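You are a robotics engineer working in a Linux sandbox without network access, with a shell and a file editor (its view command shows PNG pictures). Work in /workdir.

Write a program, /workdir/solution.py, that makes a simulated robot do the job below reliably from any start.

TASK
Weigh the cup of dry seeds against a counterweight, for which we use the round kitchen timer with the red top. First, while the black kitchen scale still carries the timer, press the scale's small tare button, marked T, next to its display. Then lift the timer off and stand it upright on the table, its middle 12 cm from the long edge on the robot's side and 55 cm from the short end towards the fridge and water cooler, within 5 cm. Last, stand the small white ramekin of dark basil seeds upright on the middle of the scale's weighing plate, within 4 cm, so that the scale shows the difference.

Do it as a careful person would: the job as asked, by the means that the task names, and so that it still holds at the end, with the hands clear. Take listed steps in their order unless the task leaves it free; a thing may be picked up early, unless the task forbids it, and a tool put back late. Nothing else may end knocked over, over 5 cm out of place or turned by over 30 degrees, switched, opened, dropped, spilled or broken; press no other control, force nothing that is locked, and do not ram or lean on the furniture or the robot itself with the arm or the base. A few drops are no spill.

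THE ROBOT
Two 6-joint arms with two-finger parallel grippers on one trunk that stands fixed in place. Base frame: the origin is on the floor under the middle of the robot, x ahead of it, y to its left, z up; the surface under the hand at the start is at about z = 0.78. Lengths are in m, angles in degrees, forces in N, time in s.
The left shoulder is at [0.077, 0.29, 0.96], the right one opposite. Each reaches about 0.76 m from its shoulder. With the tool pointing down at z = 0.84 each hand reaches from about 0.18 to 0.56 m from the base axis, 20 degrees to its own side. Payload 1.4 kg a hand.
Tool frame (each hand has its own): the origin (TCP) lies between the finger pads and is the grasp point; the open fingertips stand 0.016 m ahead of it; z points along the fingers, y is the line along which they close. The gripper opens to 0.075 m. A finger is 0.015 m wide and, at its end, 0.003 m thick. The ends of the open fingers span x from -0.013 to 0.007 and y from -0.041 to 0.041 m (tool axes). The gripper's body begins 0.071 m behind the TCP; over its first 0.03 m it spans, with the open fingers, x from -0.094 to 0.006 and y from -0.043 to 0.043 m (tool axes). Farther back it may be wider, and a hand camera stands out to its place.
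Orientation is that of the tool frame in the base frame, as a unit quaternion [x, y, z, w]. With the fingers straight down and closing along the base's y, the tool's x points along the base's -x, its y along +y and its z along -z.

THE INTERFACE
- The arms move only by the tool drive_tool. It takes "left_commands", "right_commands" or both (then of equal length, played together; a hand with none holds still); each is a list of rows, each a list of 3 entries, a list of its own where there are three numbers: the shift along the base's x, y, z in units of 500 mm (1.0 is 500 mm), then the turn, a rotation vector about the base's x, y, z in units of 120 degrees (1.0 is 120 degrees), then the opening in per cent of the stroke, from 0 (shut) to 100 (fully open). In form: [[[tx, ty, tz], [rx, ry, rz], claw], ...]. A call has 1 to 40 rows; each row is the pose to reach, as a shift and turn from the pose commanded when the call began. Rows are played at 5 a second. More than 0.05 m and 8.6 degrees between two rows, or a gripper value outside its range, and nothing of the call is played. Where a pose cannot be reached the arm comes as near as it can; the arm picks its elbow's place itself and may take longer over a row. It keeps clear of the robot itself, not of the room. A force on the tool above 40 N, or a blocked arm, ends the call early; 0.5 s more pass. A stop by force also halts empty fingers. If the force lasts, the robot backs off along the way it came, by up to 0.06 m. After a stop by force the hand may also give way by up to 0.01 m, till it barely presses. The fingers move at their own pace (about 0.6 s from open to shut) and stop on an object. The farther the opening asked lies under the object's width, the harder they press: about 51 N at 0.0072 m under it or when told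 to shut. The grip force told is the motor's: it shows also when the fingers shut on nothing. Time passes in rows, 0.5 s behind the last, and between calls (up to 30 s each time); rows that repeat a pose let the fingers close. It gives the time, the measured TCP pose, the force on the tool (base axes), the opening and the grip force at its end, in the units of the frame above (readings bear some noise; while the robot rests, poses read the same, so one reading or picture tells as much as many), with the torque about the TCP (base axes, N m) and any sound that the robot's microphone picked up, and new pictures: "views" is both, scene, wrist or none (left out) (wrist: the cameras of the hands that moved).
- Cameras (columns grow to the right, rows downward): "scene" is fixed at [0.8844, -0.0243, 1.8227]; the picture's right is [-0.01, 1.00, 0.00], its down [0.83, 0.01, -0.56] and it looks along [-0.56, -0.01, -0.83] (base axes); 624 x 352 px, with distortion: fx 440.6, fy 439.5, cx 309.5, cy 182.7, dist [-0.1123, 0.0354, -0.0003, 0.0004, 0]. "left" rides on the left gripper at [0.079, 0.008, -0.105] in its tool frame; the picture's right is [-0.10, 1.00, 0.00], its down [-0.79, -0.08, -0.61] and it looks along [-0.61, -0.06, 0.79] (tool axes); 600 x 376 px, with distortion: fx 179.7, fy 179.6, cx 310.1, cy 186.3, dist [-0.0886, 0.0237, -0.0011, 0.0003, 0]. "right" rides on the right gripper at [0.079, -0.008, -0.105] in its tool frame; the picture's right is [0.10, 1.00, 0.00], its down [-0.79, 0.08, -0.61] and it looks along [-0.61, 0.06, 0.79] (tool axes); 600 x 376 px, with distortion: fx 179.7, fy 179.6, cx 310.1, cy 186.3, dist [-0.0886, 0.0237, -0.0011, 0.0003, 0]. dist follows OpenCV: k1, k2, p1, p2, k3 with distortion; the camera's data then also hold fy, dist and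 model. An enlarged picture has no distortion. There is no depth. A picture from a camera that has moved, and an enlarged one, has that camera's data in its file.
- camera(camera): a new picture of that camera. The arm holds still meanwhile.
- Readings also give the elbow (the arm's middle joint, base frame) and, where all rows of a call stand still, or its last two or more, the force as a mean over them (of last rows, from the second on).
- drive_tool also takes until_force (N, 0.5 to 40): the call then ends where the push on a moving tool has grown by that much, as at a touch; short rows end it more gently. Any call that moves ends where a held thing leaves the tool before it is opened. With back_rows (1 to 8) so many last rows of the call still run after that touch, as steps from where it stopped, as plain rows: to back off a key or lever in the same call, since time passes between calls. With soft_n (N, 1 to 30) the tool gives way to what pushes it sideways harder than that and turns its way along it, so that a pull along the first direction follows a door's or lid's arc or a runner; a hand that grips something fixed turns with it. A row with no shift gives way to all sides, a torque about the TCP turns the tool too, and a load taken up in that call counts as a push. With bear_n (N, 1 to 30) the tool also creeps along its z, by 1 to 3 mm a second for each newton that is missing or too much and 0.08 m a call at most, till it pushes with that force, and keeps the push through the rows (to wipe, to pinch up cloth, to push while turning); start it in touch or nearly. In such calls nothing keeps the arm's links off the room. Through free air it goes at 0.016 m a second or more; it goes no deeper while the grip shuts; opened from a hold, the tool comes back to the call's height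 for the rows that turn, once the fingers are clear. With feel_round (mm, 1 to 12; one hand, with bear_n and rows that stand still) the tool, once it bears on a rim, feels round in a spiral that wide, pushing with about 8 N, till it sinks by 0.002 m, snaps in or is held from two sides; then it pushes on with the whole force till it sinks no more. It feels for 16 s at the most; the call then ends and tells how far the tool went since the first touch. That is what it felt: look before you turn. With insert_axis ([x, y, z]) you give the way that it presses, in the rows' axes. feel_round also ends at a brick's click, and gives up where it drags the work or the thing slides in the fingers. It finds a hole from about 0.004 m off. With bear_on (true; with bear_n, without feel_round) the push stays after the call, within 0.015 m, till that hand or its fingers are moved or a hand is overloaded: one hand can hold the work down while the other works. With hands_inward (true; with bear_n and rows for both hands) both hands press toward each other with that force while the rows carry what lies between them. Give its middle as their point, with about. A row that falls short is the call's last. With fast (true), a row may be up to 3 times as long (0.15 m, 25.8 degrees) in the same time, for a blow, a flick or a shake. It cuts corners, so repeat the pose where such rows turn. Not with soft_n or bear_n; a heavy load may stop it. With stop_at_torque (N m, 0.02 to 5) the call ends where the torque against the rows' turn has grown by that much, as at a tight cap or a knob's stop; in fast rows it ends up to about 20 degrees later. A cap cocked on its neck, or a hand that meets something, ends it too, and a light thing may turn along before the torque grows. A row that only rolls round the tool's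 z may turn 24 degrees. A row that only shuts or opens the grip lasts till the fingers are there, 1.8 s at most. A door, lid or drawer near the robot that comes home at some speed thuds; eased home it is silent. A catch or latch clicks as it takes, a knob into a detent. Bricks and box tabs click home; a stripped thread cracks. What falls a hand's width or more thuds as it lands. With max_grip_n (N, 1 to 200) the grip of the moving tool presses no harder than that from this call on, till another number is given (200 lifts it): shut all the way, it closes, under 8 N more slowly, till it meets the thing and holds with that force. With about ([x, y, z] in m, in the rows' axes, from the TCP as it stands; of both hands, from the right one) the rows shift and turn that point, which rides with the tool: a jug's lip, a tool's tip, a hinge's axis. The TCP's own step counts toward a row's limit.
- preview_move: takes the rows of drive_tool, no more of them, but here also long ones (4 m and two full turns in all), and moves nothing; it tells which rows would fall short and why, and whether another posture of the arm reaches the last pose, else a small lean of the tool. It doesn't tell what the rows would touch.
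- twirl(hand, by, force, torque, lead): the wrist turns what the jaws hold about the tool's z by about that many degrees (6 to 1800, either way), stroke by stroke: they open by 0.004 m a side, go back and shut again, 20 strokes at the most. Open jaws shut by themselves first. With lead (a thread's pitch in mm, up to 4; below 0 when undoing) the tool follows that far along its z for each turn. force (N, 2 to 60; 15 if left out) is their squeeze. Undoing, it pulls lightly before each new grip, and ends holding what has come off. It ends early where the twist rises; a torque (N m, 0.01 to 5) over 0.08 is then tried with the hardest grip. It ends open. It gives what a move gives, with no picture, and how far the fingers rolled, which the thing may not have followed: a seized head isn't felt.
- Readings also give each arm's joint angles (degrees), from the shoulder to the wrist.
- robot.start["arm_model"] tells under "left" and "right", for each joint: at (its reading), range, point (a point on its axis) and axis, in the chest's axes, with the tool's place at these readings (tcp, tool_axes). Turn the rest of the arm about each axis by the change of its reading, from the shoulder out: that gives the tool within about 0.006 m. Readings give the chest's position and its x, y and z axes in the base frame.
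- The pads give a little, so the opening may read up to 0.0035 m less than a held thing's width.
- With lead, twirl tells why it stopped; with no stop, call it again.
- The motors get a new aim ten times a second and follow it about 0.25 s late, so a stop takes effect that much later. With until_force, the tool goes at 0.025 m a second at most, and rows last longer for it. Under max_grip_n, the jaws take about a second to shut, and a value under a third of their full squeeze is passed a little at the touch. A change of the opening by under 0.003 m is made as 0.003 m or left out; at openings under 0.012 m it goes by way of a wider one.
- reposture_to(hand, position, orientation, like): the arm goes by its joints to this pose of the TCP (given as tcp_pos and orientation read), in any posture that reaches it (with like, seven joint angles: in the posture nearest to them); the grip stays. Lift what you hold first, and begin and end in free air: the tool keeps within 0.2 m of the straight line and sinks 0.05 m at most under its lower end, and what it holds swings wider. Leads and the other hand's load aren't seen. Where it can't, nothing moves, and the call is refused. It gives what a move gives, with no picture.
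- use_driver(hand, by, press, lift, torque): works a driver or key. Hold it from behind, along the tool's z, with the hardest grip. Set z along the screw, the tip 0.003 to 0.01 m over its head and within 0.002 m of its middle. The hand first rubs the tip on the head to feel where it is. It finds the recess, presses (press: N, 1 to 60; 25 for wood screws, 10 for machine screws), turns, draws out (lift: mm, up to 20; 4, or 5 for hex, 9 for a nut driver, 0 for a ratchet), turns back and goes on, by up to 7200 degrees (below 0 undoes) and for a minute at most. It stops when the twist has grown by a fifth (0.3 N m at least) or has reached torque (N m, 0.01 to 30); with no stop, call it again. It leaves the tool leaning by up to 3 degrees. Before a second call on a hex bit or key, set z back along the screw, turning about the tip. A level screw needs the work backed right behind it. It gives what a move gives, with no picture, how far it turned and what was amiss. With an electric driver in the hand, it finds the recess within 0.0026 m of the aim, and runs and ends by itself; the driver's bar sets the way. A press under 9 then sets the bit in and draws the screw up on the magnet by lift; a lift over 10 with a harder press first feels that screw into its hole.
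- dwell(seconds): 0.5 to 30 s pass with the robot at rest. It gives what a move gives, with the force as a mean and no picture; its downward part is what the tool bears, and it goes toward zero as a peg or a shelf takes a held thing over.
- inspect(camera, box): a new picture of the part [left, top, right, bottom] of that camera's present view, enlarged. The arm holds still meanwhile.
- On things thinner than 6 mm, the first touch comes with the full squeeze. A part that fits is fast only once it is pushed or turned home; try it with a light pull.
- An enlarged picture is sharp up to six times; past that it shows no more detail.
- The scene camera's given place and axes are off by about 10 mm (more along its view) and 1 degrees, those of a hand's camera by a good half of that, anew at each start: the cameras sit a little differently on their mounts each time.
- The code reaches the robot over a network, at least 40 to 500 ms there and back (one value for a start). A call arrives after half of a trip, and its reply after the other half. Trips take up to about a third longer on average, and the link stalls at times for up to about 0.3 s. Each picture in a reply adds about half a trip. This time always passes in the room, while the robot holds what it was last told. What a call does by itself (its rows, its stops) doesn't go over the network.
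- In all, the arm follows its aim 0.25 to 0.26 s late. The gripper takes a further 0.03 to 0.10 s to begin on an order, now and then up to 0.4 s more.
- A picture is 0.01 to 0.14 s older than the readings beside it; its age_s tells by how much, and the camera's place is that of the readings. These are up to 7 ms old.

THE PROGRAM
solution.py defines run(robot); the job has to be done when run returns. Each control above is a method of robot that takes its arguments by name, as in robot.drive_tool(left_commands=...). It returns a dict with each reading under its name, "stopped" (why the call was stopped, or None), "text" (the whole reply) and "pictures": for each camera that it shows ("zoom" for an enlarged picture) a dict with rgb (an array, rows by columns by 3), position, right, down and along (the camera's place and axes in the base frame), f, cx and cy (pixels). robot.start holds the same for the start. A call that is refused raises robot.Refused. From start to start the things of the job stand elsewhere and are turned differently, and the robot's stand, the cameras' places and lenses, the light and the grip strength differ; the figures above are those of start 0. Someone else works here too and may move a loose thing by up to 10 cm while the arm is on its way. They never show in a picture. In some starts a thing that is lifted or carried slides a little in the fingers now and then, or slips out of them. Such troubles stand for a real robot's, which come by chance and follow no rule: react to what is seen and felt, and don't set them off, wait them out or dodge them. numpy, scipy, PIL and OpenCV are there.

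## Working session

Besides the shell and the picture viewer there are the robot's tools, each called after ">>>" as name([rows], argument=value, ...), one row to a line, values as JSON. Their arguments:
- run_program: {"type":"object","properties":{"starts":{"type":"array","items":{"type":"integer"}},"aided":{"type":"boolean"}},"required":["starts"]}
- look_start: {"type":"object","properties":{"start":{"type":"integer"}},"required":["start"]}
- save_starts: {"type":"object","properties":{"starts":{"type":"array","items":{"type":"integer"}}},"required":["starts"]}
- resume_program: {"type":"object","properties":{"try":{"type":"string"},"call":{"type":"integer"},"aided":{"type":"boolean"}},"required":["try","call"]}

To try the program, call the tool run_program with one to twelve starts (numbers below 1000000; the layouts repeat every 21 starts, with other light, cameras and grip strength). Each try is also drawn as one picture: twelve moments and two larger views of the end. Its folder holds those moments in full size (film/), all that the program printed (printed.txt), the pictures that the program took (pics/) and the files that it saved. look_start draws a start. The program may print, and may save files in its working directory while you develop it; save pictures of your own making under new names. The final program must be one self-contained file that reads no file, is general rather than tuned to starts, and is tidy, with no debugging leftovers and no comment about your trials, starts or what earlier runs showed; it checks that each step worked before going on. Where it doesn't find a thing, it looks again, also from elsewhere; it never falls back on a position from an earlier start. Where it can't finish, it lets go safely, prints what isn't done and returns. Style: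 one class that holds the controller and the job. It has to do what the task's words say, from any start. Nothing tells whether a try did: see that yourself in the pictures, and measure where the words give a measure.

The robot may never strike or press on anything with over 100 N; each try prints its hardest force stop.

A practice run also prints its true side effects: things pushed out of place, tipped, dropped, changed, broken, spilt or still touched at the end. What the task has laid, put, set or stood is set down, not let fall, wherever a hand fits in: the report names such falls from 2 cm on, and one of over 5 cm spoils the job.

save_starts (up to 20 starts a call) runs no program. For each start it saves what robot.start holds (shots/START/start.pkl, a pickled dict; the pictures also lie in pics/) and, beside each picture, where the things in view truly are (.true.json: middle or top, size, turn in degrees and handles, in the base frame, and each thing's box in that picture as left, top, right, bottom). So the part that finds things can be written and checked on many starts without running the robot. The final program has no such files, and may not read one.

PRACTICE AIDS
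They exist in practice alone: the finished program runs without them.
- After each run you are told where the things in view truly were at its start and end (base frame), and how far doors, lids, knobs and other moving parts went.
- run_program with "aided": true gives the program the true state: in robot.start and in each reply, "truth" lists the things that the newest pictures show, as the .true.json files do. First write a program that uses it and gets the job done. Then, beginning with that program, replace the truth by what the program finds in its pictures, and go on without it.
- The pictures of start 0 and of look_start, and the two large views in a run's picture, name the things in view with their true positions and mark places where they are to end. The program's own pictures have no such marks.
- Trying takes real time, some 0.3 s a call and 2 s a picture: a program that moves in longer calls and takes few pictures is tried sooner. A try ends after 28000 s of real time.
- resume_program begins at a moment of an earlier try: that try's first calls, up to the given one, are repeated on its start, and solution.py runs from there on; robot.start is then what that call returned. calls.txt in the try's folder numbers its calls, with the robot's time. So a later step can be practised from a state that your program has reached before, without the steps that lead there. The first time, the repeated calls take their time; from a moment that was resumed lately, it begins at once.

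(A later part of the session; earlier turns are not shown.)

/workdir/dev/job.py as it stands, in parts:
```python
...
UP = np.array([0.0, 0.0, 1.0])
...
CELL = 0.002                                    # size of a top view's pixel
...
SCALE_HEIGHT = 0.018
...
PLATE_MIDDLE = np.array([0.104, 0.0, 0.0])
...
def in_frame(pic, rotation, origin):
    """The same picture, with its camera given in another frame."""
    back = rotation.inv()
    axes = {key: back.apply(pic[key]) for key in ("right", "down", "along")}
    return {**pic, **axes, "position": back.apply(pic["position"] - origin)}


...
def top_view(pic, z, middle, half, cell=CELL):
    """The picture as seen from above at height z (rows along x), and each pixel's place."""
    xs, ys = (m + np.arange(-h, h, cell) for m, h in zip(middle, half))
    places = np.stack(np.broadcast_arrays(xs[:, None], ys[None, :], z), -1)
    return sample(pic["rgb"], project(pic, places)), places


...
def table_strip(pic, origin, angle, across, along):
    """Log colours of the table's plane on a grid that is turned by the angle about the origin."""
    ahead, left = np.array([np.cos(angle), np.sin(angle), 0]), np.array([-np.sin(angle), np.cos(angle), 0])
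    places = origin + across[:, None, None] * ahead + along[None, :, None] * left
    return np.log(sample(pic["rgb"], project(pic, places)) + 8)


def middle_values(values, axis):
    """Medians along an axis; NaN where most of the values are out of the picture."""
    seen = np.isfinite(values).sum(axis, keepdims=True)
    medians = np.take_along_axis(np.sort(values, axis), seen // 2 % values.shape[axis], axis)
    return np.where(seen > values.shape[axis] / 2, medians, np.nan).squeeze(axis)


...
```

```bash
cd /workdir; cat dev/job.py
```

```text
"""Tare the kitchen scale under the timer, stand the timer on the table, put the ramekin on the scale.

Things are picked out in top views of the camera pictures and then measured by fitting their
outlines to enlarged pictures. A pose is [x, y, z, tilt about x, tilt about y, yaw] in m and rad.
"""
import cv2
import numpy as np
from scipy.optimize import least_squares
from scipy.spatial.transform import Rotation

HANDS = ("left", "right")
UP = np.array([0.0, 0.0, 1.0])
FINGERS_DOWN = Rotation.from_matrix(np.diag([-1.0, 1.0, -1.0]))
TABLE_Z = 0.78
WORK_MIDDLE, WORK_HALF = (0.45, 0.0), (0.3, 0.55)
CELL = 0.002                                    # size of a top view's pixel

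GOAL_FROM_EDGE, GOAL_FROM_END = 0.12, 0.55

# The scale's frame: origin in the middle of the display, x towards the plate.
SCALE_HEIGHT = 0.018
SCALE_LOW, SCALE_HIGH = np.array([-0.024, -0.085]), np.array([0.196, 0.085])
DISPLAY_HALF = (0.012, 0.03)
BUTTON = np.array([0.0, -0.055, 0.003])
PLATE_MIDDLE = np.array([0.104, 0.0, 0.0])

# Points in the tool's frame.
TIP = np.array([0.004, 0.0, 0.0155])
PAD = np.array([-0.005, 0.0, 0.0])

LOOKOUTS = {"left": np.array([0.28, 0.42, 1.02]), "right": np.array([0.28, -0.42, 1.02])}
TRAVEL_Z = 0.915                                # the fingertips pass over the timer on the scale
WRIST_REACH = 0.495
CARRY_CLEARANCE = 0.016


# ---------------------------------------------------------------- geometry

def tilt_of(pose):
    return Rotation.from_rotvec([pose[3], pose[4], 0.0])


def rotation_of(pose):
    return tilt_of(pose) * Rotation.from_rotvec([0.0, 0.0, pose[5]])


def placed(pose, points):
    return rotation_of(pose).apply(points) + pose[:3]


def lathe(profile):
    """Points of a round body, from (radius, height) pairs."""
    angles = np.linspace(0, 2 * np.pi, 90, endpoint=False)
    return np.vstack([np.column_stack([r * np.cos(angles), r * np.sin(angles), np.full(90, z)])
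                      for r, z in profile])


def project(pic, points):
    """Pixels at which a picture shows the points."""
    axes = Rotation.from_matrix(np.column_stack([pic["right"], pic["down"], pic["along"]]))
    local = (np.asarray(points, float) - pic["position"]) @ axes.as_matrix()
    depth = np.maximum(local[..., 2], 1e-3)
    x, y = local[..., 0] / depth, local[..., 1] / depth
    k1, k2, p1, p2, k3 = pic.get("dist", np.zeros(5))
    r2 = np.minimum(x * x + y * y, 9.0)
    gain = 1 + r2 * (k1 + r2 * (k2 + r2 * k3))
    u = x * gain + 2 * p1 * x * y + p2 * (r2 + 2 * x * x)
    v = y * gain + p1 * (r2 + 2 * y * y) + 2 * p2 * x * y
    return np.stack([pic["cx"] + pic["f"] * u, pic["cy"] + pic.get("fy", pic["f"]) * v], -1)


def in_frame(pic, rotation, origin):
    """The same picture, with its camera given in another frame."""
    back = rotation.inv()
    axes = {key: back.apply(pic[key]) for key in ("right", "down", "along")}
    return {**pic, **axes, "position": back.apply(pic["position"] - origin)}


def sample(image, pixels):
    """Image values at a grid of pixels; NaN outside the image."""
    pixels = np.clip(pixels, -1e4, 1e4).astype(np.float32)
    return cv2.remap(image.astype(np.float32), pixels[..., 0], pixels[..., 1], cv2.INTER_LINEAR,
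                     borderMode=cv2.BORDER_CONSTANT, borderValue=(np.nan,) * 3)


def top_view(pic, z, middle, half, cell=CELL):
    """The picture as seen from above at height z (rows along x), and each pixel's place."""
    xs, ys = (m + np.arange(-h, h, cell) for m, h in zip(middle, half))
    places = np.stack(np.broadcast_arrays(xs[:, None], ys[None, :], z), -1)
    return sample(pic["rgb"], project(pic, places)), places


# ---------------------------------------------------------------- picking things out

def beside(image, offsets):
    """For each (x, y) offset, the top view's value that far from every pixel."""
    return np.array([cv2.warpAffine(image, np.float32([[1, 0, -y / CELL], [0, 1, -x / CELL]]),
                                    image.shape[::-1], borderValue=np.nan) for x, y in offsets])


def ring(radius, count):
    angles = np.linspace(0, 2 * np.pi, count, endpoint=False)
    return radius * np.column_stack([np.cos(angles), np.sin(angles)])


def lightness(top, blur):
    return cv2.GaussianBlur(np.log(top.mean(-1) + 15), (0, 0), blur / CELL)


def timer_score(top):
    """High in the middle of a pure red disc."""
    r, g, b = np.moveaxis(top, -1, 0)
    red = cv2.GaussianBlur((r - g - 2 * np.maximum(g - b, 0)) / (r + 30), (0, 0), 1.5)
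    red = np.maximum(np.nan_to_num(red), 0)
    inside, outside = (np.nan_to_num(beside(red, ring(r, 16))).mean(0) for r in (0.022, 0.04))
    return inside - outside, np.zeros(red.shape)


def ramekin_score(top):
    """High in the middle of a thin white ring."""
    light = lightness(top, 0.0012)
    scores = []
    for size in (0.94, 1.0, 1.06):
        inner, rim, outer = (beside(light, ring(size * r, 24)) for r in (0.034, 0.0425, 0.05))
        contrast = np.clip(rim - inner, -0.3, 0.4) + np.clip(rim - outer, -0.3, 0.3)
        scores.append(np.nan_to_num(contrast).mean(0))
    return np.max(scores, 0), np.zeros(light.shape)


def scale_score(top):
    """High on a light rectangle in a dark frame with a dark plate next to it; also its yaw."""
    light = lightness(top, 0.002)
    display = [(x, y) for x in (-0.0085, 0.0085) for y in (-0.024, 0, 0.024)]
    frame = [(x, y) for x in (-0.018, 0.018) for y in (-0.02, 0.02)] + [(0, -0.038), (0, 0.038)]
    plate = [(x, y) for x in (0.05, 0.11, 0.17) for y in (-0.065, 0.065)]
    yaws = np.radians(np.arange(-180, 180, 10))
    scores = []
    for yaw in yaws:
        turn = np.array([[np.cos(yaw), np.sin(yaw)], [-np.sin(yaw), np.cos(yaw)]])
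        lit = np.sort(beside(light, display @ turn), 0)[1]
        framed = lit - np.sort(beside(light, frame @ turn), 0)[-2]
        on_plate = np.nan_to_num(lit - beside(light, plate @ turn), nan=0.5).mean(0)
        scores.append(np.nan_to_num(framed) + 0.5 * on_plate)
    return np.max(scores, 0), yaws[np.argmax(scores, 0)]


# An outline is the convex hull of its points, with the colour that is stronger inside it.
# "mark" is the height of what the score looks for; "fit" the share of the outline that must match.
THINGS = {
    "scale": {
        "outlines": [(np.array([[x, y, 0.0] for x in (-1, 1) for y in (-1, 1)]) * [*DISPLAY_HALF, 0], "light")],
        "score": scale_score, "least": 0.6, "fit": 0.7, "z": TABLE_Z + SCALE_HEIGHT, "mark": 0.0,
        "radius": 0.06, "round": False},
    "timer": {
        "outlines": [(lathe([(0.0197 + 0.0113 * np.cos(a), 0.0515 + 0.0094 * np.sin(a))
                             for a in np.linspace(0, np.pi / 2, 8)]), "red")],
        "score": timer_score, "least": 0.12, "fit": 0.6, "z": TABLE_Z + SCALE_HEIGHT / 2, "mark": 0.056,
        "radius": 0.031, "round": True, "opening": 100, "held": (0.054, 0.068)},
    "ramekin": {
        "outlines": [(lathe([(0.0421, 0.002), (0.0445, 0.0447), (0.0435, 0.0458)]), "light"),
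                     (lathe([(0.0402, 0.0453)]), "dark")],
        "score": ramekin_score, "least": 0.25, "fit": 0.65, "z": TABLE_Z + SCALE_HEIGHT / 2, "mark": 0.046,
        "radius": 0.045, "round": True, "opening": 40, "held": (0.0012, 0.016)},
}


def candidates(pic, thing, middle, half):
    """Rough poses of the likeliest places of a thing in a picture, the best first."""
    top, places = top_view(pic, thing["z"] + thing["mark"], middle, half)
    score, yaw = thing["score"](top)
    for _ in range(3):
        best = np.unravel_index(np.argmax(score), score.shape)
        if score[best] < thing["least"]:
            return
        yield np.array([*places[best][:2], thing["z"], 0.0, 0.0, yaw[best]])
        score[np.linalg.norm(places - places[best], axis=-1) < 0.04] = 0


# ---------------------------------------------------------------- measuring things

def colour_image(rgb, colour):
    rgb = rgb.astype(np.float32)
    if colour == "red":
        image = rgb[..., 0] - rgb[..., 1:].max(-1)
    else:
        image = rgb.mean(-1) * (1 if colour == "light" else -1)
    return cv2.GaussianBlur(image, (0, 0), 1.0)


def trace_outline(pic, image, pose, body, reach, count=72):
    """Points of a body's outline, their normals in the picture and the edge pixels found near them."""
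    pixels = project(pic, placed(pose, body)).astype(np.float32)
    hull = cv2.convexHull(pixels, returnPoints=False)[:, 0]
    hull = np.append(hull, hull[0])
    sides = np.diff(pixels[hull], axis=0).astype(float)
    way = np.r_[0, np.cumsum(np.linalg.norm(sides, axis=1))]
    stations = (np.arange(count) + 0.5) * way[-1] / count
    points = np.column_stack([np.interp(stations, way, body[hull, k]) for k in range(3)])
    normals = sides[np.searchsorted(way, stations) - 1][:, ::-1] * [1, -1]
    normals /= np.linalg.norm(normals, axis=1, keepdims=True)

    pixels = project(pic, placed(pose, points))
    steps = np.arange(-reach - 1, reach + 1.01, 0.5)
    values = sample(image, pixels[:, None] + steps[:, None] * normals[:, None])
    fall, steps = np.nan_to_num(values[:, :-2] - values[:, 2:]), steps[1:-1]
    best = np.argmax(fall * (1 - 0.5 * (steps / reach) ** 2), axis=1)
    weights = np.maximum(fall, 0) ** 4 * (np.abs(steps - steps[best, None]) < 1.01) + 1e-9
    edges = pixels + ((weights * steps).sum(1) / weights.sum(1))[:, None] * normals
    clear = fall[np.arange(count), best] > 3
    return points[clear], normals[clear], edges[clear], np.full(count, 1 / count)[clear]


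def fit_outlines(pic, outlines, guess, spread):
    """The pose near the guess that lays the outlines on the picture's edges, and the share that match."""
    images = [colour_image(pic["rgb"], colour) for _, colour in outlines]
    per_metre = pic["f"] / ((guess[:3] - pic["position"]) @ pic["along"])
    noise = max(0.5, 0.0003 * per_metre)

    def settle(pose):
        for reach in (0.007, 0.004, 0.002, 0.001, 0.001):
            reach = max(2, round(reach * per_metre))
            traced = [trace_outline(pic, image, pose, body, reach) for (body, _), image in zip(outlines, images)]
            points, normals, edges, shares = (np.concatenate(part) for part in zip(*traced))
            if len(points) < 12:
                return pose, 0.0

            def miss(trial):
                return ((project(pic, placed(trial, points)) - edges) * normals).sum(1)

            def cost(trial):
                off = miss(trial) / max(noise, reach / 4)
                return np.r_[0.7 * np.sign(off) * np.sqrt(np.log1p(off * off)), (trial - guess) / spread]

            pose = least_squares(cost, pose, x_scale=spread, max_nfev=12).x
        return pose, shares[np.abs(miss(pose)) < 2 * noise].sum() / len(outlines)

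    best = settle(guess)
    for shift in ring(0.007, 6):
        if best[1] > 0.9:
            break
        best = max(best, settle(guess + [*shift, 0, 0, 0, 0]), key=lambda result: result[1])
    return best


def finger_outlines(width):
    """The ends of both fingers in the tool's frame."""
    sections = ((0.0155, (0.0055, -0.006), 0.0026), (-0.0086, (0.0072, -0.0257), 0.0058))
    finger = np.array([[x, width / 2 + y, z] for z, xs, thick in sections for x in xs for y in (0, thick)])
    return [(finger * [1, side, 1], "dark") for side in (-1, 1)]


def shows_mark(pic, middle):
    """Whether a light letter stands on a dark ground at this place of the scale's frame."""
    patch = top_view(pic, middle[2], middle[:2], (0.008, 0.008), 0.0004)[0].mean(-1)
    return bool(np.isfinite(patch).all() and np.percentile(patch, 96) > 1.3 * np.percentile(patch, 35))


def reads_zero(pic):
    """Whether the display, in a picture given in the scale's frame, shows a lone 0 before its unit."""
    half = np.array(DISPLAY_HALF) - 0.001
    grey = top_view(pic, 0.0, (0, 0), half, 0.0002)[0].mean(-1)[::-1, ::-1]
    if not np.isfinite(grey).all():
        return False
    grey = cv2.GaussianBlur(grey, (0, 0), 1.0)
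    ink = grey < 0.65 * cv2.morphologyEx(grey, cv2.MORPH_CLOSE, np.ones((25, 25), np.uint8))
    _, labels, stats, _ = cv2.connectedComponentsWithStats(ink.astype(np.uint8))
    glyphs = sorted((k for k in range(1, len(stats)) if stats[k, cv2.CC_STAT_AREA] > 80),
                    key=lambda k: stats[k, cv2.CC_STAT_LEFT])
    if len(glyphs) != 2:
        return False
    _, _, gaps, _ = cv2.connectedComponentsWithStats(np.pad(labels != glyphs[0], 1, constant_values=True)
                                                     .astype(np.uint8), connectivity=4)
    return bool((gaps[2:, cv2.CC_STAT_HEIGHT] > 0.55 * stats[glyphs[0], cv2.CC_STAT_HEIGHT]).any())


def table_strip(pic, origin, angle, across, along):
    """Log colours of the table's plane on a grid that is turned by the angle about the origin."""
    ahead, left = np.array([np.cos(angle), np.sin(angle), 0]), np.array([-np.sin(angle), np.cos(angle), 0])
    places = origin + across[:, None, None] * ahead + along[None, :, None] * left
    return np.log(sample(pic["rgb"], project(pic, places)) + 8)


def middle_values(values, axis):
    """Medians along an axis; NaN where most of the values are out of the picture."""
    seen = np.isfinite(values).sum(axis, keepdims=True)
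    medians = np.take_along_axis(np.sort(values, axis), seen // 2 % values.shape[axis], axis)
    return np.where(seen > values.shape[axis] / 2, medians, np.nan).squeeze(axis)


def timer_goal(pic, facing):
    """The timer's place in the scale's frame, from the table's near edge and left end, or None.

    facing is the direction of the robot's x in that frame.
    """
    origin = (PLATE_MIDDLE * 0.8) - SCALE_HEIGHT * UP
    across = np.arange(-0.09, -0.4, -CELL)
    angles = facing + np.radians(np.arange(-12, 12.1, 0.25))
    strips = np.array([table_strip(pic, origin, a, across, np.arange(0.12, 0.56, 0.006)) for a in angles])
    sharp = np.nan_to_num(middle_values(np.abs(strips[:, 2:] - strips[:, :-2]).mean(-1), 2))
    strong = sharp.max(0) > max(0.5 * sharp.max(), 4 * np.median(sharp[sharp > 0]) if sharp.any() else 1)
    if not strong.any():
        return None
    near = sharp[:, np.argmax(strong):np.argmax(strong) + 20]
    angle, step = np.unravel_index(np.argmax(near), near.shape)
    angle, edge = angles[angle], across[np.argmax(strong) + step + 1]

    along = np.arange(0.15, 1.1, CELL)
    strip = table_strip(pic, origin, angle, edge + np.arange(0.015, 0.1, CELL), along)
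    sharp = middle_values(np.abs(strip[:, 2:] - strip[:, :-2]).mean(-1), 0)
    hue = middle_values(strip[..., [0, 2]] - strip[..., [1]], 0)[1:-1]
    window = np.r_[np.full(10, 0.1), np.zeros(3), np.full(10, -0.1)]
    change = np.hypot(*(np.convolve(np.pad(hue[:, k], 11, constant_values=np.nan), window, "valid")
                        for k in (0, 1)))
    best = np.argmax(np.nan_to_num(sharp * change ** 2))
    if not (change[best] > 0.06 and sharp[best] > 0.05):
        return None
    spot = [edge + GOAL_FROM_EDGE, along[best + 1] - GOAL_FROM_END, 0.0]
    return origin + Rotation.from_rotvec(angle * UP).apply(spot)
< truncated lines 320-364 >
...          and (orientation * self.orientation(hand).inv()).magnitude() < 10 * tolerance):
                return
            stopped = self.drive(hand, position, orientation, step)
            if stopped:
                raise RuntimeError(f"the {hand} hand was stopped: {stopped}")

    def grip(self, hand, opening):
        if opening != self.opening[hand]:
            self.opening[hand] = opening
            self.play(hand, np.zeros((3, 3)), np.zeros((3, 3)))

    def rise(self, hand):
        position = self.position(hand)
        if position[2] < TRAVEL_Z - 0.015:
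            self.move(hand, np.r_[position[:2], TRAVEL_Z], self.orientation(hand), 0.012, 0.015)

    def park(self, hand):
        self.rise(hand)
        self.move(hand, LOOKOUTS[hand], FINGERS_DOWN, 0.015)

    def shoulder(self, hand):
        """The arm's upright axis, at the height of its shoulder."""
        joint = self.robot.start["arm_model"][hand]["point"][0]
        return np.array(self.robot.start["chest position"]) + [joint[0], joint[1], 0.0]

    def stance(self, hand, spot, slant):
        """Fingers down, slanted away from the shoulder and closing across the arm."""
        out = spot[:2] - self.shoulder(hand)[:2]
        return Rotation.from_euler("ZY", [np.arctan2(out[1], out[0]), -np.radians(slant)]) * FINGERS_DOWN

    def slant_for(self, hand, spots):
        """The least slant of the fingers at which the arm reaches over all the spots."""
        arm = self.robot.start["arm_model"][hand]
        wrist = np.array(arm["tool_axes"]) @ (np.array(arm["point"][4]) - arm["tcp"])
        for slant in range(25, 41):
            reach = max(np.linalg.norm(np.r_[spot[:2], TRAVEL_Z] + self.stance(hand, spot, slant).apply(wrist)
                                       - self.shoulder(hand)) for spot in spots)
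            if reach < WRIST_REACH + 0.02:
                break
        return slant

    def nearer_hand(self, spots):
        """The hand with the shorter reach to the spots; the other one gets out of its way."""
        hand, other = sorted(HANDS, key=lambda h: max(np.linalg.norm(s[:2] - self.shoulder(h)[:2]) for s in spots))
        self.park(other)
        return hand

    # ------------------------------------------------------------ seeing

    def mounted(self, camera, pic):
        """A picture with its hand camera placed where the fingers show it to be."""
        if camera not in self.mounts:
            return pic
        tool, origin = self.orientation(camera), self.position(camera)
        error = tool * rotation_of(self.mounts[camera]) * tool.inv()
        return in_frame(pic, error, origin + tool.apply(self.mounts[camera][:3]) - error.apply(origin))

    def picture(self, camera):
        return self.mounted(camera, self.robot.camera(camera=camera)["pictures"][camera])

    def enlarge(self, camera, wide, points):
        """An enlarged picture of the part of a wide one that shows the points."""
        pixels, size = project(wide, points), np.array(wide["rgb"].shape[1::-1])
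        low = np.clip(pixels.min(0), 0, size - 40)
        high = np.clip(pixels.max(0), low + 40, size)
        reply = self.robot.inspect(camera=camera, box=[int(v) for v in (*low, *high)])
        return self.mounted(camera, reply["pictures"]["zoom"])

    def calibrate(self, hand):
        """Measure how a hand's camera sits, by the open fingers that it shows."""
        for shift in ([0, 0, 0], [0.05, 0.06, -0.04], [-0.04, -0.06, -0.02]):
            self.move(hand, LOOKOUTS[hand] + shift, FINGERS_DOWN, 0.015)
            tool, origin = self.orientation(hand), self.position(hand)
            span = tool.apply([[x, y, 0.01] for x in (-0.035, 0.025) for y in (-0.06, 0.06)]) + origin
            pic = in_frame(self.enlarge(hand, self.picture(hand), span), tool, origin)
            mount, share = fit_outlines(pic, finger_outlines(self.readings[f"{hand}_width"]),
                                        np.zeros(6), np.repeat([0.006, 0.012], 3))
            if share > 0.52:
                self.mounts[hand] = mount
                return
        raise RuntimeError(f"the {hand} camera doesn't show its fingers")

    def sight(self, camera, name, near=None, wide=None):
        """A thing's pose as one camera sees it and the enlarged picture of it, or None."""
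        thing = THINGS[name]
        wide = wide or self.picture(camera)
        area = (WORK_MIDDLE, WORK_HALF) if near is None else (near[:2], (0.2, 0.2))
        slack = 0.02 if camera == "scene" else 0.05
        for guess in candidates(wide, thing, *area):
            span = lathe([(thing["radius"] + 0.02, z) for z in (0.0, thing["mark"])])
            close = self.enlarge(camera, wide, placed(guess, span))
            spread = np.array([0.03, 0.03, 0.02, slack, slack, 1e-4 if thing["round"] else 0.2])
            pose, share = fit_outlines(close, thing["outlines"], guess, spread)
            if share < thing["fit"] or tilt_of(pose).magnitude() > 0.25:
                continue
            if name != "scale" or shows_mark(in_frame(close, rotation_of(pose), pose[:3]), BUTTON):
                return pose, close
        return None

    def remember(self, camera, name, pose):
        """Keep a sighting. The thing stands level, so its seeming tilt is the camera's own."""
        pivot = self.position(camera) if camera in HANDS else pose[:3]
        self.poses[name] = np.r_[pivot + tilt_of(pose).inv().apply(pose[:3] - pivot), 0.0, 0.0, pose[5]]
        return self.poses[name]

    def views(self, cameras):
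        """Cameras to look through, one after the other; then the hands from other places."""
        yield from cameras
        for hand in HANDS:
            if hand not in self.mounts:
                return
            for shift in ([0, 0, 0], [0.04, 0.12, -0.03], [0.04, -0.14, -0.03], [-0.05, 0, 0]):
                self.rise(hand)
                self.move(hand, LOOKOUTS[hand] + shift, FINGERS_DOWN, 0.015)
                yield hand
            self.park(hand)
        yield "scene"

    def find(self, name, cameras=("scene",)):
        """Search the table for a thing."""
        for camera in self.views(cameras):
            seen = self.sight(camera, name)
            if seen:
                return self.remember(camera, name, seen[0])
        raise RuntimeError(f"the {name} isn't to be seen standing upright")

    def on_scale(self, spot, margin=0.0):
        local = rotation_of(self.poses["scale"]).inv().apply(spot[:3] - self.poses["scale"][:3])[:2]
        return bool(np.linalg.norm(local - np.clip(local, SCALE_LOW, SCALE_HIGH)) <= margin)

    # ------------------------------------------------------------ reaching for things

    def aim(self, hand, name, slant):
        """The hand's pose that puts its tips on the button, or its pads on the thing."""
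        pose = self.poses[name]
        if name == "scale":
            spot, contact = placed(pose, BUTTON), TIP
        elif name == "timer":
            spot, contact = pose[:3] + 0.029 * UP, PAD
        else:
            outward = self.stance(hand, pose, slant).apply([0, 1 if hand == "left" else -1, 0])
            spot, contact = pose[:3] + 0.0423 * outward + 0.04 * UP, PAD
        stance = self.stance(hand, spot, slant)
        return spot - stance.apply(contact), self.lean[hand] * stance

    def home_in(self, hand, name, slant, heights):
        """Come down over a thing through these heights, looking at each; ends lined up at the last."""
        level, misses = -1, 0
        for _ in range(14):
            target, orientation = self.aim(hand, name, slant)
            if np.linalg.norm((target - self.position(hand))[:2]) > 0.02:
                level = -1
                self.rise(hand)
            height = heights[level] if level >= 0 else TRAVEL_Z - target[2]
            self.move(hand, target + height * UP, orientation, 0.0015 if level >= 0 else 0.008)
            seen = self.sight(hand, name, near=self.poses[name])
            if not seen:
                misses += 1
                level = -1
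                self.rise(hand)
                if misses > 1:
                    self.move(hand, self.position(hand) - 0.05 * orientation.apply([-1, 0, 0]) * [1, 1, 0],
                              orientation, 0.01)
                    self.find(name, (hand, "scene"))
                continue
            self.remember(hand, name, seen[0])
            self.lean[hand] = tilt_of(seen[0])
            off = self.aim(hand, name, slant)[0] + height * UP - self.position(hand)
            if level < len(heights) - 1:
                level += np.linalg.norm(off[:2]) < (0.02 if level < 0 else 0.008)
            elif np.linalg.norm(off[:2]) < 0.0025:
                return
        raise RuntimeError(f"the hand couldn't be lined up with the {name}")

    def holds(self, hand, name):
        low, high = THINGS[name]["held"]
        return low < self.readings[f"{hand}_width"] < high

    def pick(self, hand, name, slant):
        """Take hold of a thing where it stands."""
        self.grip(hand, THINGS[name]["opening"])
        self.home_in(hand, name, slant, [0.062] if name == "timer" else [0.034])
        target, orientation = self.aim(hand, name, slant)
        self.drive(hand, target, orientation, 0.008, until_force=12)
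        seen = self.sight(hand, name, near=self.poses[name])
        if seen:
            self.remember(hand, name, seen[0])
            target, orientation = self.aim(hand, name, slant)
        off = target - self.position(hand)
        if np.linalg.norm(off) > 0.012:
            raise RuntimeError(f"the fingers didn't get round the {name}")
        self.move(hand, target, orientation, 0.003)
        self.grip(hand, 0)
        if not self.holds(hand, name):
            raise RuntimeError(f"the fingers shut without the {name}")
        self.load = hand

    def carry(self, hand, name, slant, goal):
        """Carry the held thing low over the table and scale, and stand it at the goal."""
        start, grasp, stance = self.poses[name][:3], self.position(hand), self.orientation(hand)
        bearings = [np.arctan2(*(p - self.shoulder(hand))[1::-1]) for p in (start, goal)]
        floor = SCALE_HEIGHT * self.on_scale(start)

        def held_at(share, height):
            turn = Rotation.from_rotvec(share * (bearings[1] - bearings[0]) * UP)
            spot = np.r_[(start + share * (goal - start))[:2], start[2] - floor + height]
            return spot + turn.apply(grasp - start), turn * stance

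        shares = np.linspace(0, 1, 41)
        over = np.array([self.on_scale(start + s * (goal - start), THINGS[name]["radius"] + 0.025) for s in shares])
        legs = [(0.0, over[0])]
        for k in np.flatnonzero(over[1:] != over[:-1]):
            legs += [(shares[k + over[k]], over[k]), (shares[k + over[k]], over[k + 1])]
        for share, high in legs + [(1.0, over[-1])]:
            self.move(hand, *held_at(share, CARRY_CLEARANCE + SCALE_HEIGHT * high), 0.004, 0.012)
            if not self.holds(hand, name):
                raise RuntimeError(f"the {name} slipped out of the fingers")
        self.touch_down(hand, *held_at(1.0, SCALE_HEIGHT * self.on_scale(goal)))

    def touch_down(self, hand, position, orientation):
        """Lower the held thing till it rests, about at this pose of the hand."""
        for _ in range(3):
            self.drive(hand, position - 0.014 * UP, orientation, 0.004, until_force=6)
            if self.position(hand)[2] < position[2] + 0.005:
                return

    def let_go(self, hand, name):
        self.grip(hand, THINGS[name]["opening"])
        self.load = None
        self.rise(hand)

    def bring(self, name, goal, tolerance):
        """Stand a thing at the goal, taking it up again if it slips or ends off."""
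        trouble = None
        for _ in range(6):
            spots = [self.poses[name], goal]
            hand = self.nearer_hand(spots)
            slant = self.slant_for(hand, spots)
            try:
                self.pick(hand, name, slant)
                self.carry(hand, name, slant, goal)
            except RuntimeError as error:
                trouble = error
                print(f"Trying again: {error}.")
                if self.load and self.holds(hand, name):
                    self.touch_down(hand, self.position(hand) - 0.03 * UP, self.orientation(hand))
            self.let_go(hand, name)
            if np.linalg.norm((self.find(name, (hand, "scene"))[:3] - goal)[:2]) < tolerance:
                return
        raise RuntimeError(trouble or f"the {name} doesn't come to stand at its place")

    # ------------------------------------------------------------ the steps

    def prepare(self):
        for name in THINGS:
            seen = self.sight("scene", name, wide=self.robot.start["pictures"]["scene"])
            if seen:
                self.remember("scene", name, seen[0])
        for hand in HANDS:
            self.calibrate(hand)
        for name in THINGS:
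            if name not in self.poses:
                self.find(name)

    def shows_zero(self, camera):
        seen = self.sight(camera, "scale", near=self.poses["scale"])
        return bool(seen) and reads_zero(in_frame(seen[1], rotation_of(seen[0]), seen[0][:3]))

    def tare(self):
        """Press the T button with shut fingertips till the display shows zero."""
        button = placed(self.poses["scale"], BUTTON)
        hand = self.nearer_hand([button])
        slant = self.slant_for(hand, [button])
        self.grip(hand, 0)
        for force in (8, 13, 19, 28):
            self.home_in(hand, "scale", slant, [0.035, 0.01])
            target, orientation = self.aim(hand, "scale", slant)
            self.drive(hand, target - (0.01 + 0.0015 * force) * UP, orientation, 0.003, until_force=force)
            self.move(hand, target + 0.04 * UP, orientation, 0.01)
            if self.shows_zero(hand):
                return
            self.rise(hand)
            if self.shows_zero(hand) or self.shows_zero("scene"):
                return
        raise RuntimeError("the display doesn't go to zero")

    def measure_goal(self):
        """The timer's place in the base frame. The table is measured from the scale's display."""
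        for camera in self.views(()):
            wide = self.picture(camera)
            seen = self.sight(camera, "scale", near=self.poses["scale"], wide=wide)
            if seen:
                goal = timer_goal(in_frame(wide, rotation_of(seen[0]), seen[0][:3]), -seen[0][5])
                if goal is not None:
                    return placed(self.poses["scale"], goal)
        raise RuntimeError("the table's edges aren't to be seen")

    def run(self):
        self.prepare()
        self.tare()
        self.bring("timer", self.measure_goal(), 0.02)
        self.bring("ramekin", placed(self.poses["scale"], PLATE_MIDDLE), 0.02)
        for hand in HANDS:
            self.park(hand)


def run(robot):
    WeighingJob(robot).run()
```

```bash
cd /workdir; cat dev/footer.py; cat dev/t_goal.py; cat dev/sheet.py; ls dev runs
```

```text
# ---- practice logging
import pickle as _pickle, traceback as _tb
_run = run
class _Log:
    def __init__(s, r): s.r = r; s.start = r.start; s.Refused = r.Refused; s.log = [('start', {}, r.start)]; s.lines = []
    def __getattr__(s, n):
        def f(**k):
            rep = getattr(s.r, n)(**k); s.log.append((n, k, rep))
            who = '<'.join(x.name for x in _tb.extract_stack()[-2:-7:-1] if x.name not in ('play', 'run', 'drive'))
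            if n == 'drive_tool':
                h = 'left' if 'left_commands' in k else 'right'; rows = k[h + '_commands']
                tr = ' '.join('%s%s t%s' % (t['name'][-5:], t['centre'], t.get('tilt')) for t in rep.get('truth', []) if t['name'] in ('kitchen timer', 'ramekin'))
                extra = [l for l in rep['text'].split('\n') if 'reach' in l or 'sound' in l or 'heard' in l or 'stopped' in l]
                s.lines.append('%d t%.1f %s %s d%s p%s F%s w%.4f g%.0f %s %s %s' % (len(s.log) - 1, rep['time'], who, h[0], (np.array(rows[-1][0]) * 500).round(1).tolist(), rep[h + '_tcp_pos'], rep[h + '_wrist_force'], rep[h + '_width'], rep[h + '_grasp_force'], rep['stopped'] or '', extra or '', tr))
            else: s.lines.append('%d %s %s %s' % (len(s.log) - 1, n, k.get('camera'), who))
            return rep
        return f
def run(robot):
    r = _Log(robot); g = globals(); fo = g['fit_outlines']; tg = g['timer_goal']; rz = g['reads_zero']; sm = g['shows_mark']
    def fit(pic, o, guess, spread):
        v, q = fo(pic, o, guess, spread); r.lines.append('     fit %s %s q%.2f guess %s' % (v[:3].round(4).tolist(), np.degrees(v[3:]).round(1).tolist(), q, guess[:2].round(3).tolist())); return v, q
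    def wrap(f):
        def w(*a):
            x = f(*a); r.lines.append('     %s %s' % (f.__name__, x)); return x
        return w
    g.update(fit_outlines=fit, timer_goal=wrap(tg), reads_zero=wrap(rz), shows_mark=wrap(sm))
    try: _run(r)
    finally:
        g.update(fit_outlines=fo, timer_goal=tg, reads_zero=rz, shows_mark=sm)
        open('trace.txt', 'w').write('\n'.join(r.lines) + '\n'); _pickle.dump(r.log, open('log.pkl', 'wb'))
import pickle,time,numpy as np, job
from scipy.spatial.transform import Rotation
for run,lv,b,wide in pickle.load(open('surv.pkl','rb')):
    t=time.time(); g=job.timer_goal(job.in_frame(lv,Rotation.identity(),b),0.03)
    print(run,None if g is None else ((g-[0.076,0.19,-0.018])*1000).round(1),round(time.time()-t,2))
import sys,pickle,cv2,numpy as np
def sheet(ims,out,cols=2):
    t=[]
    for n,im in ims:
        o=np.zeros((376,624,3),np.uint8); im=im[:376,:624]; o[:im.shape[0],:im.shape[1]]=im[:,:,::-1]; cv2.putText(o,str(n),(5,20),0,0.6,(0,255,255),1); t.append(o)
    while len(t)%cols: t.append(np.zeros_like(t[0]))
    cv2.imwrite(out,np.vstack([np.hstack(t[i:i+cols]) for i in range(0,len(t),cols)]))
if __name__=='__main__':
    L=pickle.load(open(f'../runs/{sys.argv[1]}/log.pkl','rb'))
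    if len(sys.argv)==2:
        for i,(tag,r) in enumerate(L): print(i,tag,list(r.get('pictures',{})))
    else:
        sheet([(f'{i} {L[i][0]}',p['rgb']) for i in map(int,sys.argv[2:]) for p in L[i][1]['pictures'].values()],'a.png')
dev:
a.png
all0.png
all12.png
all18.png
all6.png
b.png
base.py
cal1.py
cal2.py
cal3.py
cal4.py
cal5.py
cal6.py
det.py
edge1.py
footer.py
geo.py
job.py
per.py
pnp0.py
sheet.py
surv.pkl
surv.py
t_goal.py
v2.py
w.png

runs:
002_start0
003_start12
003_start4
003_start5
004_start1
004_start11
004_start13
004_start16
004_start2
004_start6
004_start7
004_start9
```

```bash
cd /workdir; sed -n 316,368p dev/job.py; cat dev/surv.py; cat dev/edge1.py
```

```text
        return None
    spot = [edge + GOAL_FROM_EDGE, along[best + 1] - GOAL_FROM_END, 0.0]
    return origin + Rotation.from_rotvec(angle * UP).apply(spot)


# ---------------------------------------------------------------- the job

class WeighingJob:
    """Drives both arms through the three steps, checking each with the cameras."""

    def __init__(self, robot):
        self.robot = robot
        self.readings = robot.start
        self.opening = dict.fromkeys(HANDS, 100)
        self.mounts = {}        # each hand camera's error, as a pose of the fingers in the tool's frame
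        self.lean = dict.fromkeys(HANDS, Rotation.identity())   # how far each hand looks tilted
        self.poses = {}         # where each thing was last seen, in the base frame
        self.load = None        # the hand that holds a thing, and its height where that stands

    # ------------------------------------------------------------ moving

    def position(self, hand):
        return np.array(self.readings[f"{hand}_tcp_pos"])

    def orientation(self, hand):
        return Rotation.from_quat(self.readings[f"{hand}_orientation"])

    def play(self, hand, shifts, turns, **options):
        """Play rows of shifts and rotation vectors; returns why they were stopped, or None."""
        rows = [[(shift / 0.5).tolist(), (np.degrees(turn) / 120).tolist(), self.opening[hand]]
                for shift, turn in zip(shifts, turns)]
        self.readings = self.robot.drive_tool(**{f"{hand}_commands": rows}, **options)
        return self.readings["stopped"]

    def drive(self, hand, position, orientation, step=0.03, **options):
        """One straight move with a soft start and end; returns why it was stopped, or None."""
        shift = position - self.position(hand)
        turn = (orientation * self.orientation(hand).inv()).as_rotvec()
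        count = max(np.linalg.norm(shift) / step, np.degrees(np.linalg.norm(turn)) / 5)
        count = int(np.clip(np.ceil(count), 2, 40))
        shares = (1 - np.cos(np.pi * np.arange(1, count + 1) / count))[:, None] / 2
        return self.play(hand, shares * shift, shares * turn, **options)

    def move(self, hand, position, orientation, tolerance=0.002, step=0.03):
        """Go to a pose through free air and take up what the soft joints leave."""
        for _ in range(4):
            if (np.linalg.norm(position - self.position(hand)) < tolerance
                    and (orientation * self.orientation(hand).inv()).magnitude() < 10 * tolerance):
                return
            stopped = self.drive(hand, position, orientation, step)
            if stopped:
                raise RuntimeError(f"the {hand} hand was stopped: {stopped}")

from det import *
from cal5 import intool
import pickle,glob
np.set_printoptions(precision=3,suppress=True,linewidth=200)
def fingers(w):
    c=np.array([[x,w/2+y,z] for z,xs,t in((.0155,(.0055,-.006),.0026),(-0.0086,(.0072,-.0257),.0058)) for x in xs for y in(0,t)])
    return [(c*[1,s,1],'dark') for s in(-1,1)]
SF=np.array([.006,.006,.006,.012,.012,.012])
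def best(pic,model,g,S,d,start=None,**k):
    s=g if start is None else start
    return max([fit(pic,model,g,S,start=s+[dx,dy,0,0,0,0],**k) for dx in (-d,0,d) for dy in (-d,0,d)],key=lambda r:r[1])
def corrected(pic,r,h,m):
    R=Rot.from_quat(r[h+'_orientation']); t=intool(pic,r,h); M=rotation(m).inv(); p=dict(pic)
    p['position']=R.apply(M.apply(t['position']-m[:3]))+np.array(r[h+'_tcp_pos'])
    for k in('right','down','along'): p[k]=R.apply(M.apply(t[k]))
    return p
def reframe(pic,v,c):
    R=rotation(v).inv(); p=dict(pic); p['position']=R.apply(pic['position']-v[:3])+c
    for k in('right','down','along'): p[k]=R.apply(pic[k])
    return p
ims=[]; out=[]
for run in sorted(glob.glob('../runs/004_*')):
    L=pickle.load(open(run+'/log.pkl','rb')); T={t['name']:t for t in L[0][1]['truth']}
    b=np.array(T['kitchen scale tare button']['centre'])+[0,0.055,-0.001]
    r=L[4][1]; m=best(intool(r['pictures']['left'],r,'left'),fingers(r['left_width']),np.zeros(6),SF,.006,reaches=(.006,.003,.0015,.001))
    wide=corrected(r['pictures']['left'],r,'left',m[0]); z=corrected(L[5][1]['pictures']['zoom'],r,'left',m[0])
    top,grid=top_view(wide,.798,b[:2],(.1,.1)); P=peaks(*scale_score(top),grid)[0]
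    g=np.r_[P[1],.798,0,0,P[2]]
    v,q,md,e=best(z,[(rect(),'light')],g,np.array([.04,.04,.025,.05,.05,.2]),.006)
    lv=reframe(wide,v,b)
    print(run,'mount q %.2f'%m[1],'q',q,'d',((v[:3]-b)*1000).round(1),np.degrees(v[3:]).round(1),'cam err',((lv['position']-wide['position'])*1000).round(1))
    out.append((run,lv,b,wide))
    top,grid=top_view(lv,.78,(b[0]+.1,b[1]+.35),(.25,.6)); im=np.nan_to_num(top).astype(np.uint8).copy()
    cv2.drawMarker(im,(int((.6-.35+.74)/CELL),int((.25-.1-.044)/CELL)),(0,255,0),0,10)
    ims.append(im)
pickle.dump(out,open('surv.pkl','wb'))
h=min(i.shape[0] for i in ims); w=min(i.shape[1] for i in ims); ims=[i[:h,:w] for i in ims]
cv2.imwrite('a.png',np.vstack([np.hstack(ims[i:i+2]) for i in range(0,8,2)])[:,:,::-1])
from det import *
import pickle
D=pickle.load(open('surv.pkl','rb'))
W=600;H=130
canvas=np.full((H*8,W*2,3),255,np.uint8)
for k,(run,lv,b,wide) in enumerate(D):
    for j in range(2):
        if j==0:
            top,grid=top_view(lv,.78,(b[0]-.03,b[1]+.38),(.15,.28))
        else:
            top,grid=top_view(lv,.78,(b[0]+.06,b[1]+.6),(.08,.35)); top=top.transpose(1,0,2)
        L=np.log(top+8); f=np.stack([L[...,0]-L[...,1],L[...,2]-L[...,1],L.mean(-1)],-1)
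        prof=np.nanmedian(f,1); g=np.nanmedian(np.abs(f[2:,:,2]-f[:-2,:,2]),1)
        for y,c in(((prof[:,0]-np.nanmedian(prof[:,0]))*500,(0,0,255)),((prof[:,1]-np.nanmedian(prof[:,1]))*300,(255,0,0)),(g*200-50,(0,0,0))):
            y=np.nan_to_num(y); pts=np.c_[np.linspace(0,W-1,len(y))+j*W,k*H+H/2-np.clip(y,-H/2,H/2)].astype(np.int32); cv2.polylines(canvas,[pts],False,c,1)
        cv2.putText(canvas,run[-7:],(j*W+5,k*H+15),0,.5,(0,0,0))
cv2.imwrite('a.png',canvas)
```

```bash
cd /workdir/dev; cat > t_goal2.py <<'E'
import pickle,numpy as np, job, cv2
from job import *
ims=[]
for run,lv,b,wide in pickle.load(open('surv.pkl','rb')):
    pic=in_frame(lv,Rotation.identity(),b); facing=0.03
    origin = (PLATE_MIDDLE * 0.8) - SCALE_HEIGHT * UP
    across = np.arange(-0.09, -0.4, -CELL)
    angles = facing + np.radians(np.arange(-12, 12.1, 0.25))
    strips = np.array([table_strip(pic, origin, a, across, np.arange(0.12, 0.56, 0.006)) for a in angles])
    sharp = np.nan_to_num(middle_values(np.abs(strips[:, 2:] - strips[:, :-2]).mean(-1), 2))
    print(run, sharp.max().round(2), np.median(sharp[sharp>0]).round(3), sharp.max(0)[:40].round(2))
    top,_=top_view(pic,-0.018,(0.05,0.35),(0.25,0.6))
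    ims.append(np.nan_to_num(top).astype(np.uint8))
cv2.imwrite('a.png',np.vstack([np.hstack(ims[i:i+2]) for i in range(0,8,2)])[:,:,::-1])
E
python3 t_goal2.py
```

```text
../runs/004_start1 0.47 0.029 [0.06 0.06 0.06 0.05 0.06 0.06 0.05 0.06 0.06 0.08 0.07 0.09 0.09 0.12
 0.12 0.15 0.19 0.27 0.29 0.39 0.45 0.47 0.42 0.38 0.25 0.22 0.14 0.16
 0.15 0.1  0.09 0.08 0.09 0.07 0.06 0.06 0.07 0.07 0.06 0.06]
../runs/004_start11 0.57 0.027 [0.04 0.04 0.04 0.05 0.05 0.06 0.06 0.06 0.06 0.08 0.08 0.07 0.1  0.12
 0.16 0.21 0.27 0.32 0.37 0.4  0.43 0.43 0.41 0.38 0.33 0.3  0.26 0.3
 0.29 0.24 0.19 0.15 0.12 0.1  0.08 0.07 0.06 0.06 0.05 0.05]
../runs/004_start13 0.42 0.031 [0.05 0.06 0.05 0.06 0.05 0.07 0.05 0.06 0.07 0.08 0.07 0.09 0.13 0.15
 0.17 0.21 0.23 0.31 0.32 0.37 0.42 0.39 0.31 0.32 0.23 0.24 0.21 0.12
 0.1  0.09 0.07 0.06 0.06 0.06 0.06 0.07 0.06 0.07 0.07 0.07]
../runs/004_start16 0.48 0.028 [0.05 0.05 0.05 0.05 0.06 0.06 0.06 0.07 0.07 0.07 0.07 0.08 0.11 0.13
 0.13 0.17 0.2  0.27 0.32 0.43 0.47 0.48 0.44 0.34 0.3  0.33 0.28 0.22
 0.13 0.1  0.08 0.09 0.08 0.07 0.07 0.07 0.06 0.06 0.06 0.06]
../runs/004_start2 0.75 0.023 [0.06 0.06 0.06 0.05 0.06 0.06 0.07 0.07 0.07 0.07 0.07 0.09 0.12 0.15
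 0.19 0.22 0.25 0.28 0.29 0.35 0.39 0.37 0.31 0.31 0.35 0.32 0.24 0.22
 0.17 0.12 0.09 0.07 0.05 0.05 0.05 0.05 0.05 0.05 0.05 0.05]
../runs/004_start6 0.37 0.023 [0.04 0.04 0.05 0.05 0.05 0.05 0.05 0.05 0.06 0.07 0.1  0.11 0.14 0.14
 0.19 0.23 0.24 0.28 0.29 0.31 0.34 0.31 0.27 0.26 0.24 0.22 0.19 0.16
 0.13 0.08 0.06 0.06 0.06 0.06 0.06 0.06 0.06 0.06 0.07 0.07]
../runs/004_start7 0.4 0.024 [0.05 0.04 0.05 0.05 0.05 0.05 0.06 0.06 0.06 0.07 0.09 0.09 0.11 0.11
 0.12 0.16 0.19 0.28 0.29 0.36 0.4  0.4  0.4  0.33 0.25 0.27 0.26 0.22
 0.14 0.12 0.08 0.07 0.07 0.07 0.06 0.06 0.05 0.05 0.05 0.05]
../runs/004_start9 0.39 0.025 [0.04 0.05 0.06 0.06 0.07 0.07 0.06 0.06 0.07 0.08 0.08 0.1  0.12 0.14
 0.18 0.2  0.24 0.26 0.27 0.3  0.29 0.27 0.26 0.24 0.21 0.22 0.18 0.14
 0.1  0.08 0.07 0.07 0.07 0.06 0.07 0.07 0.07 0.07 0.07 0.07]
```

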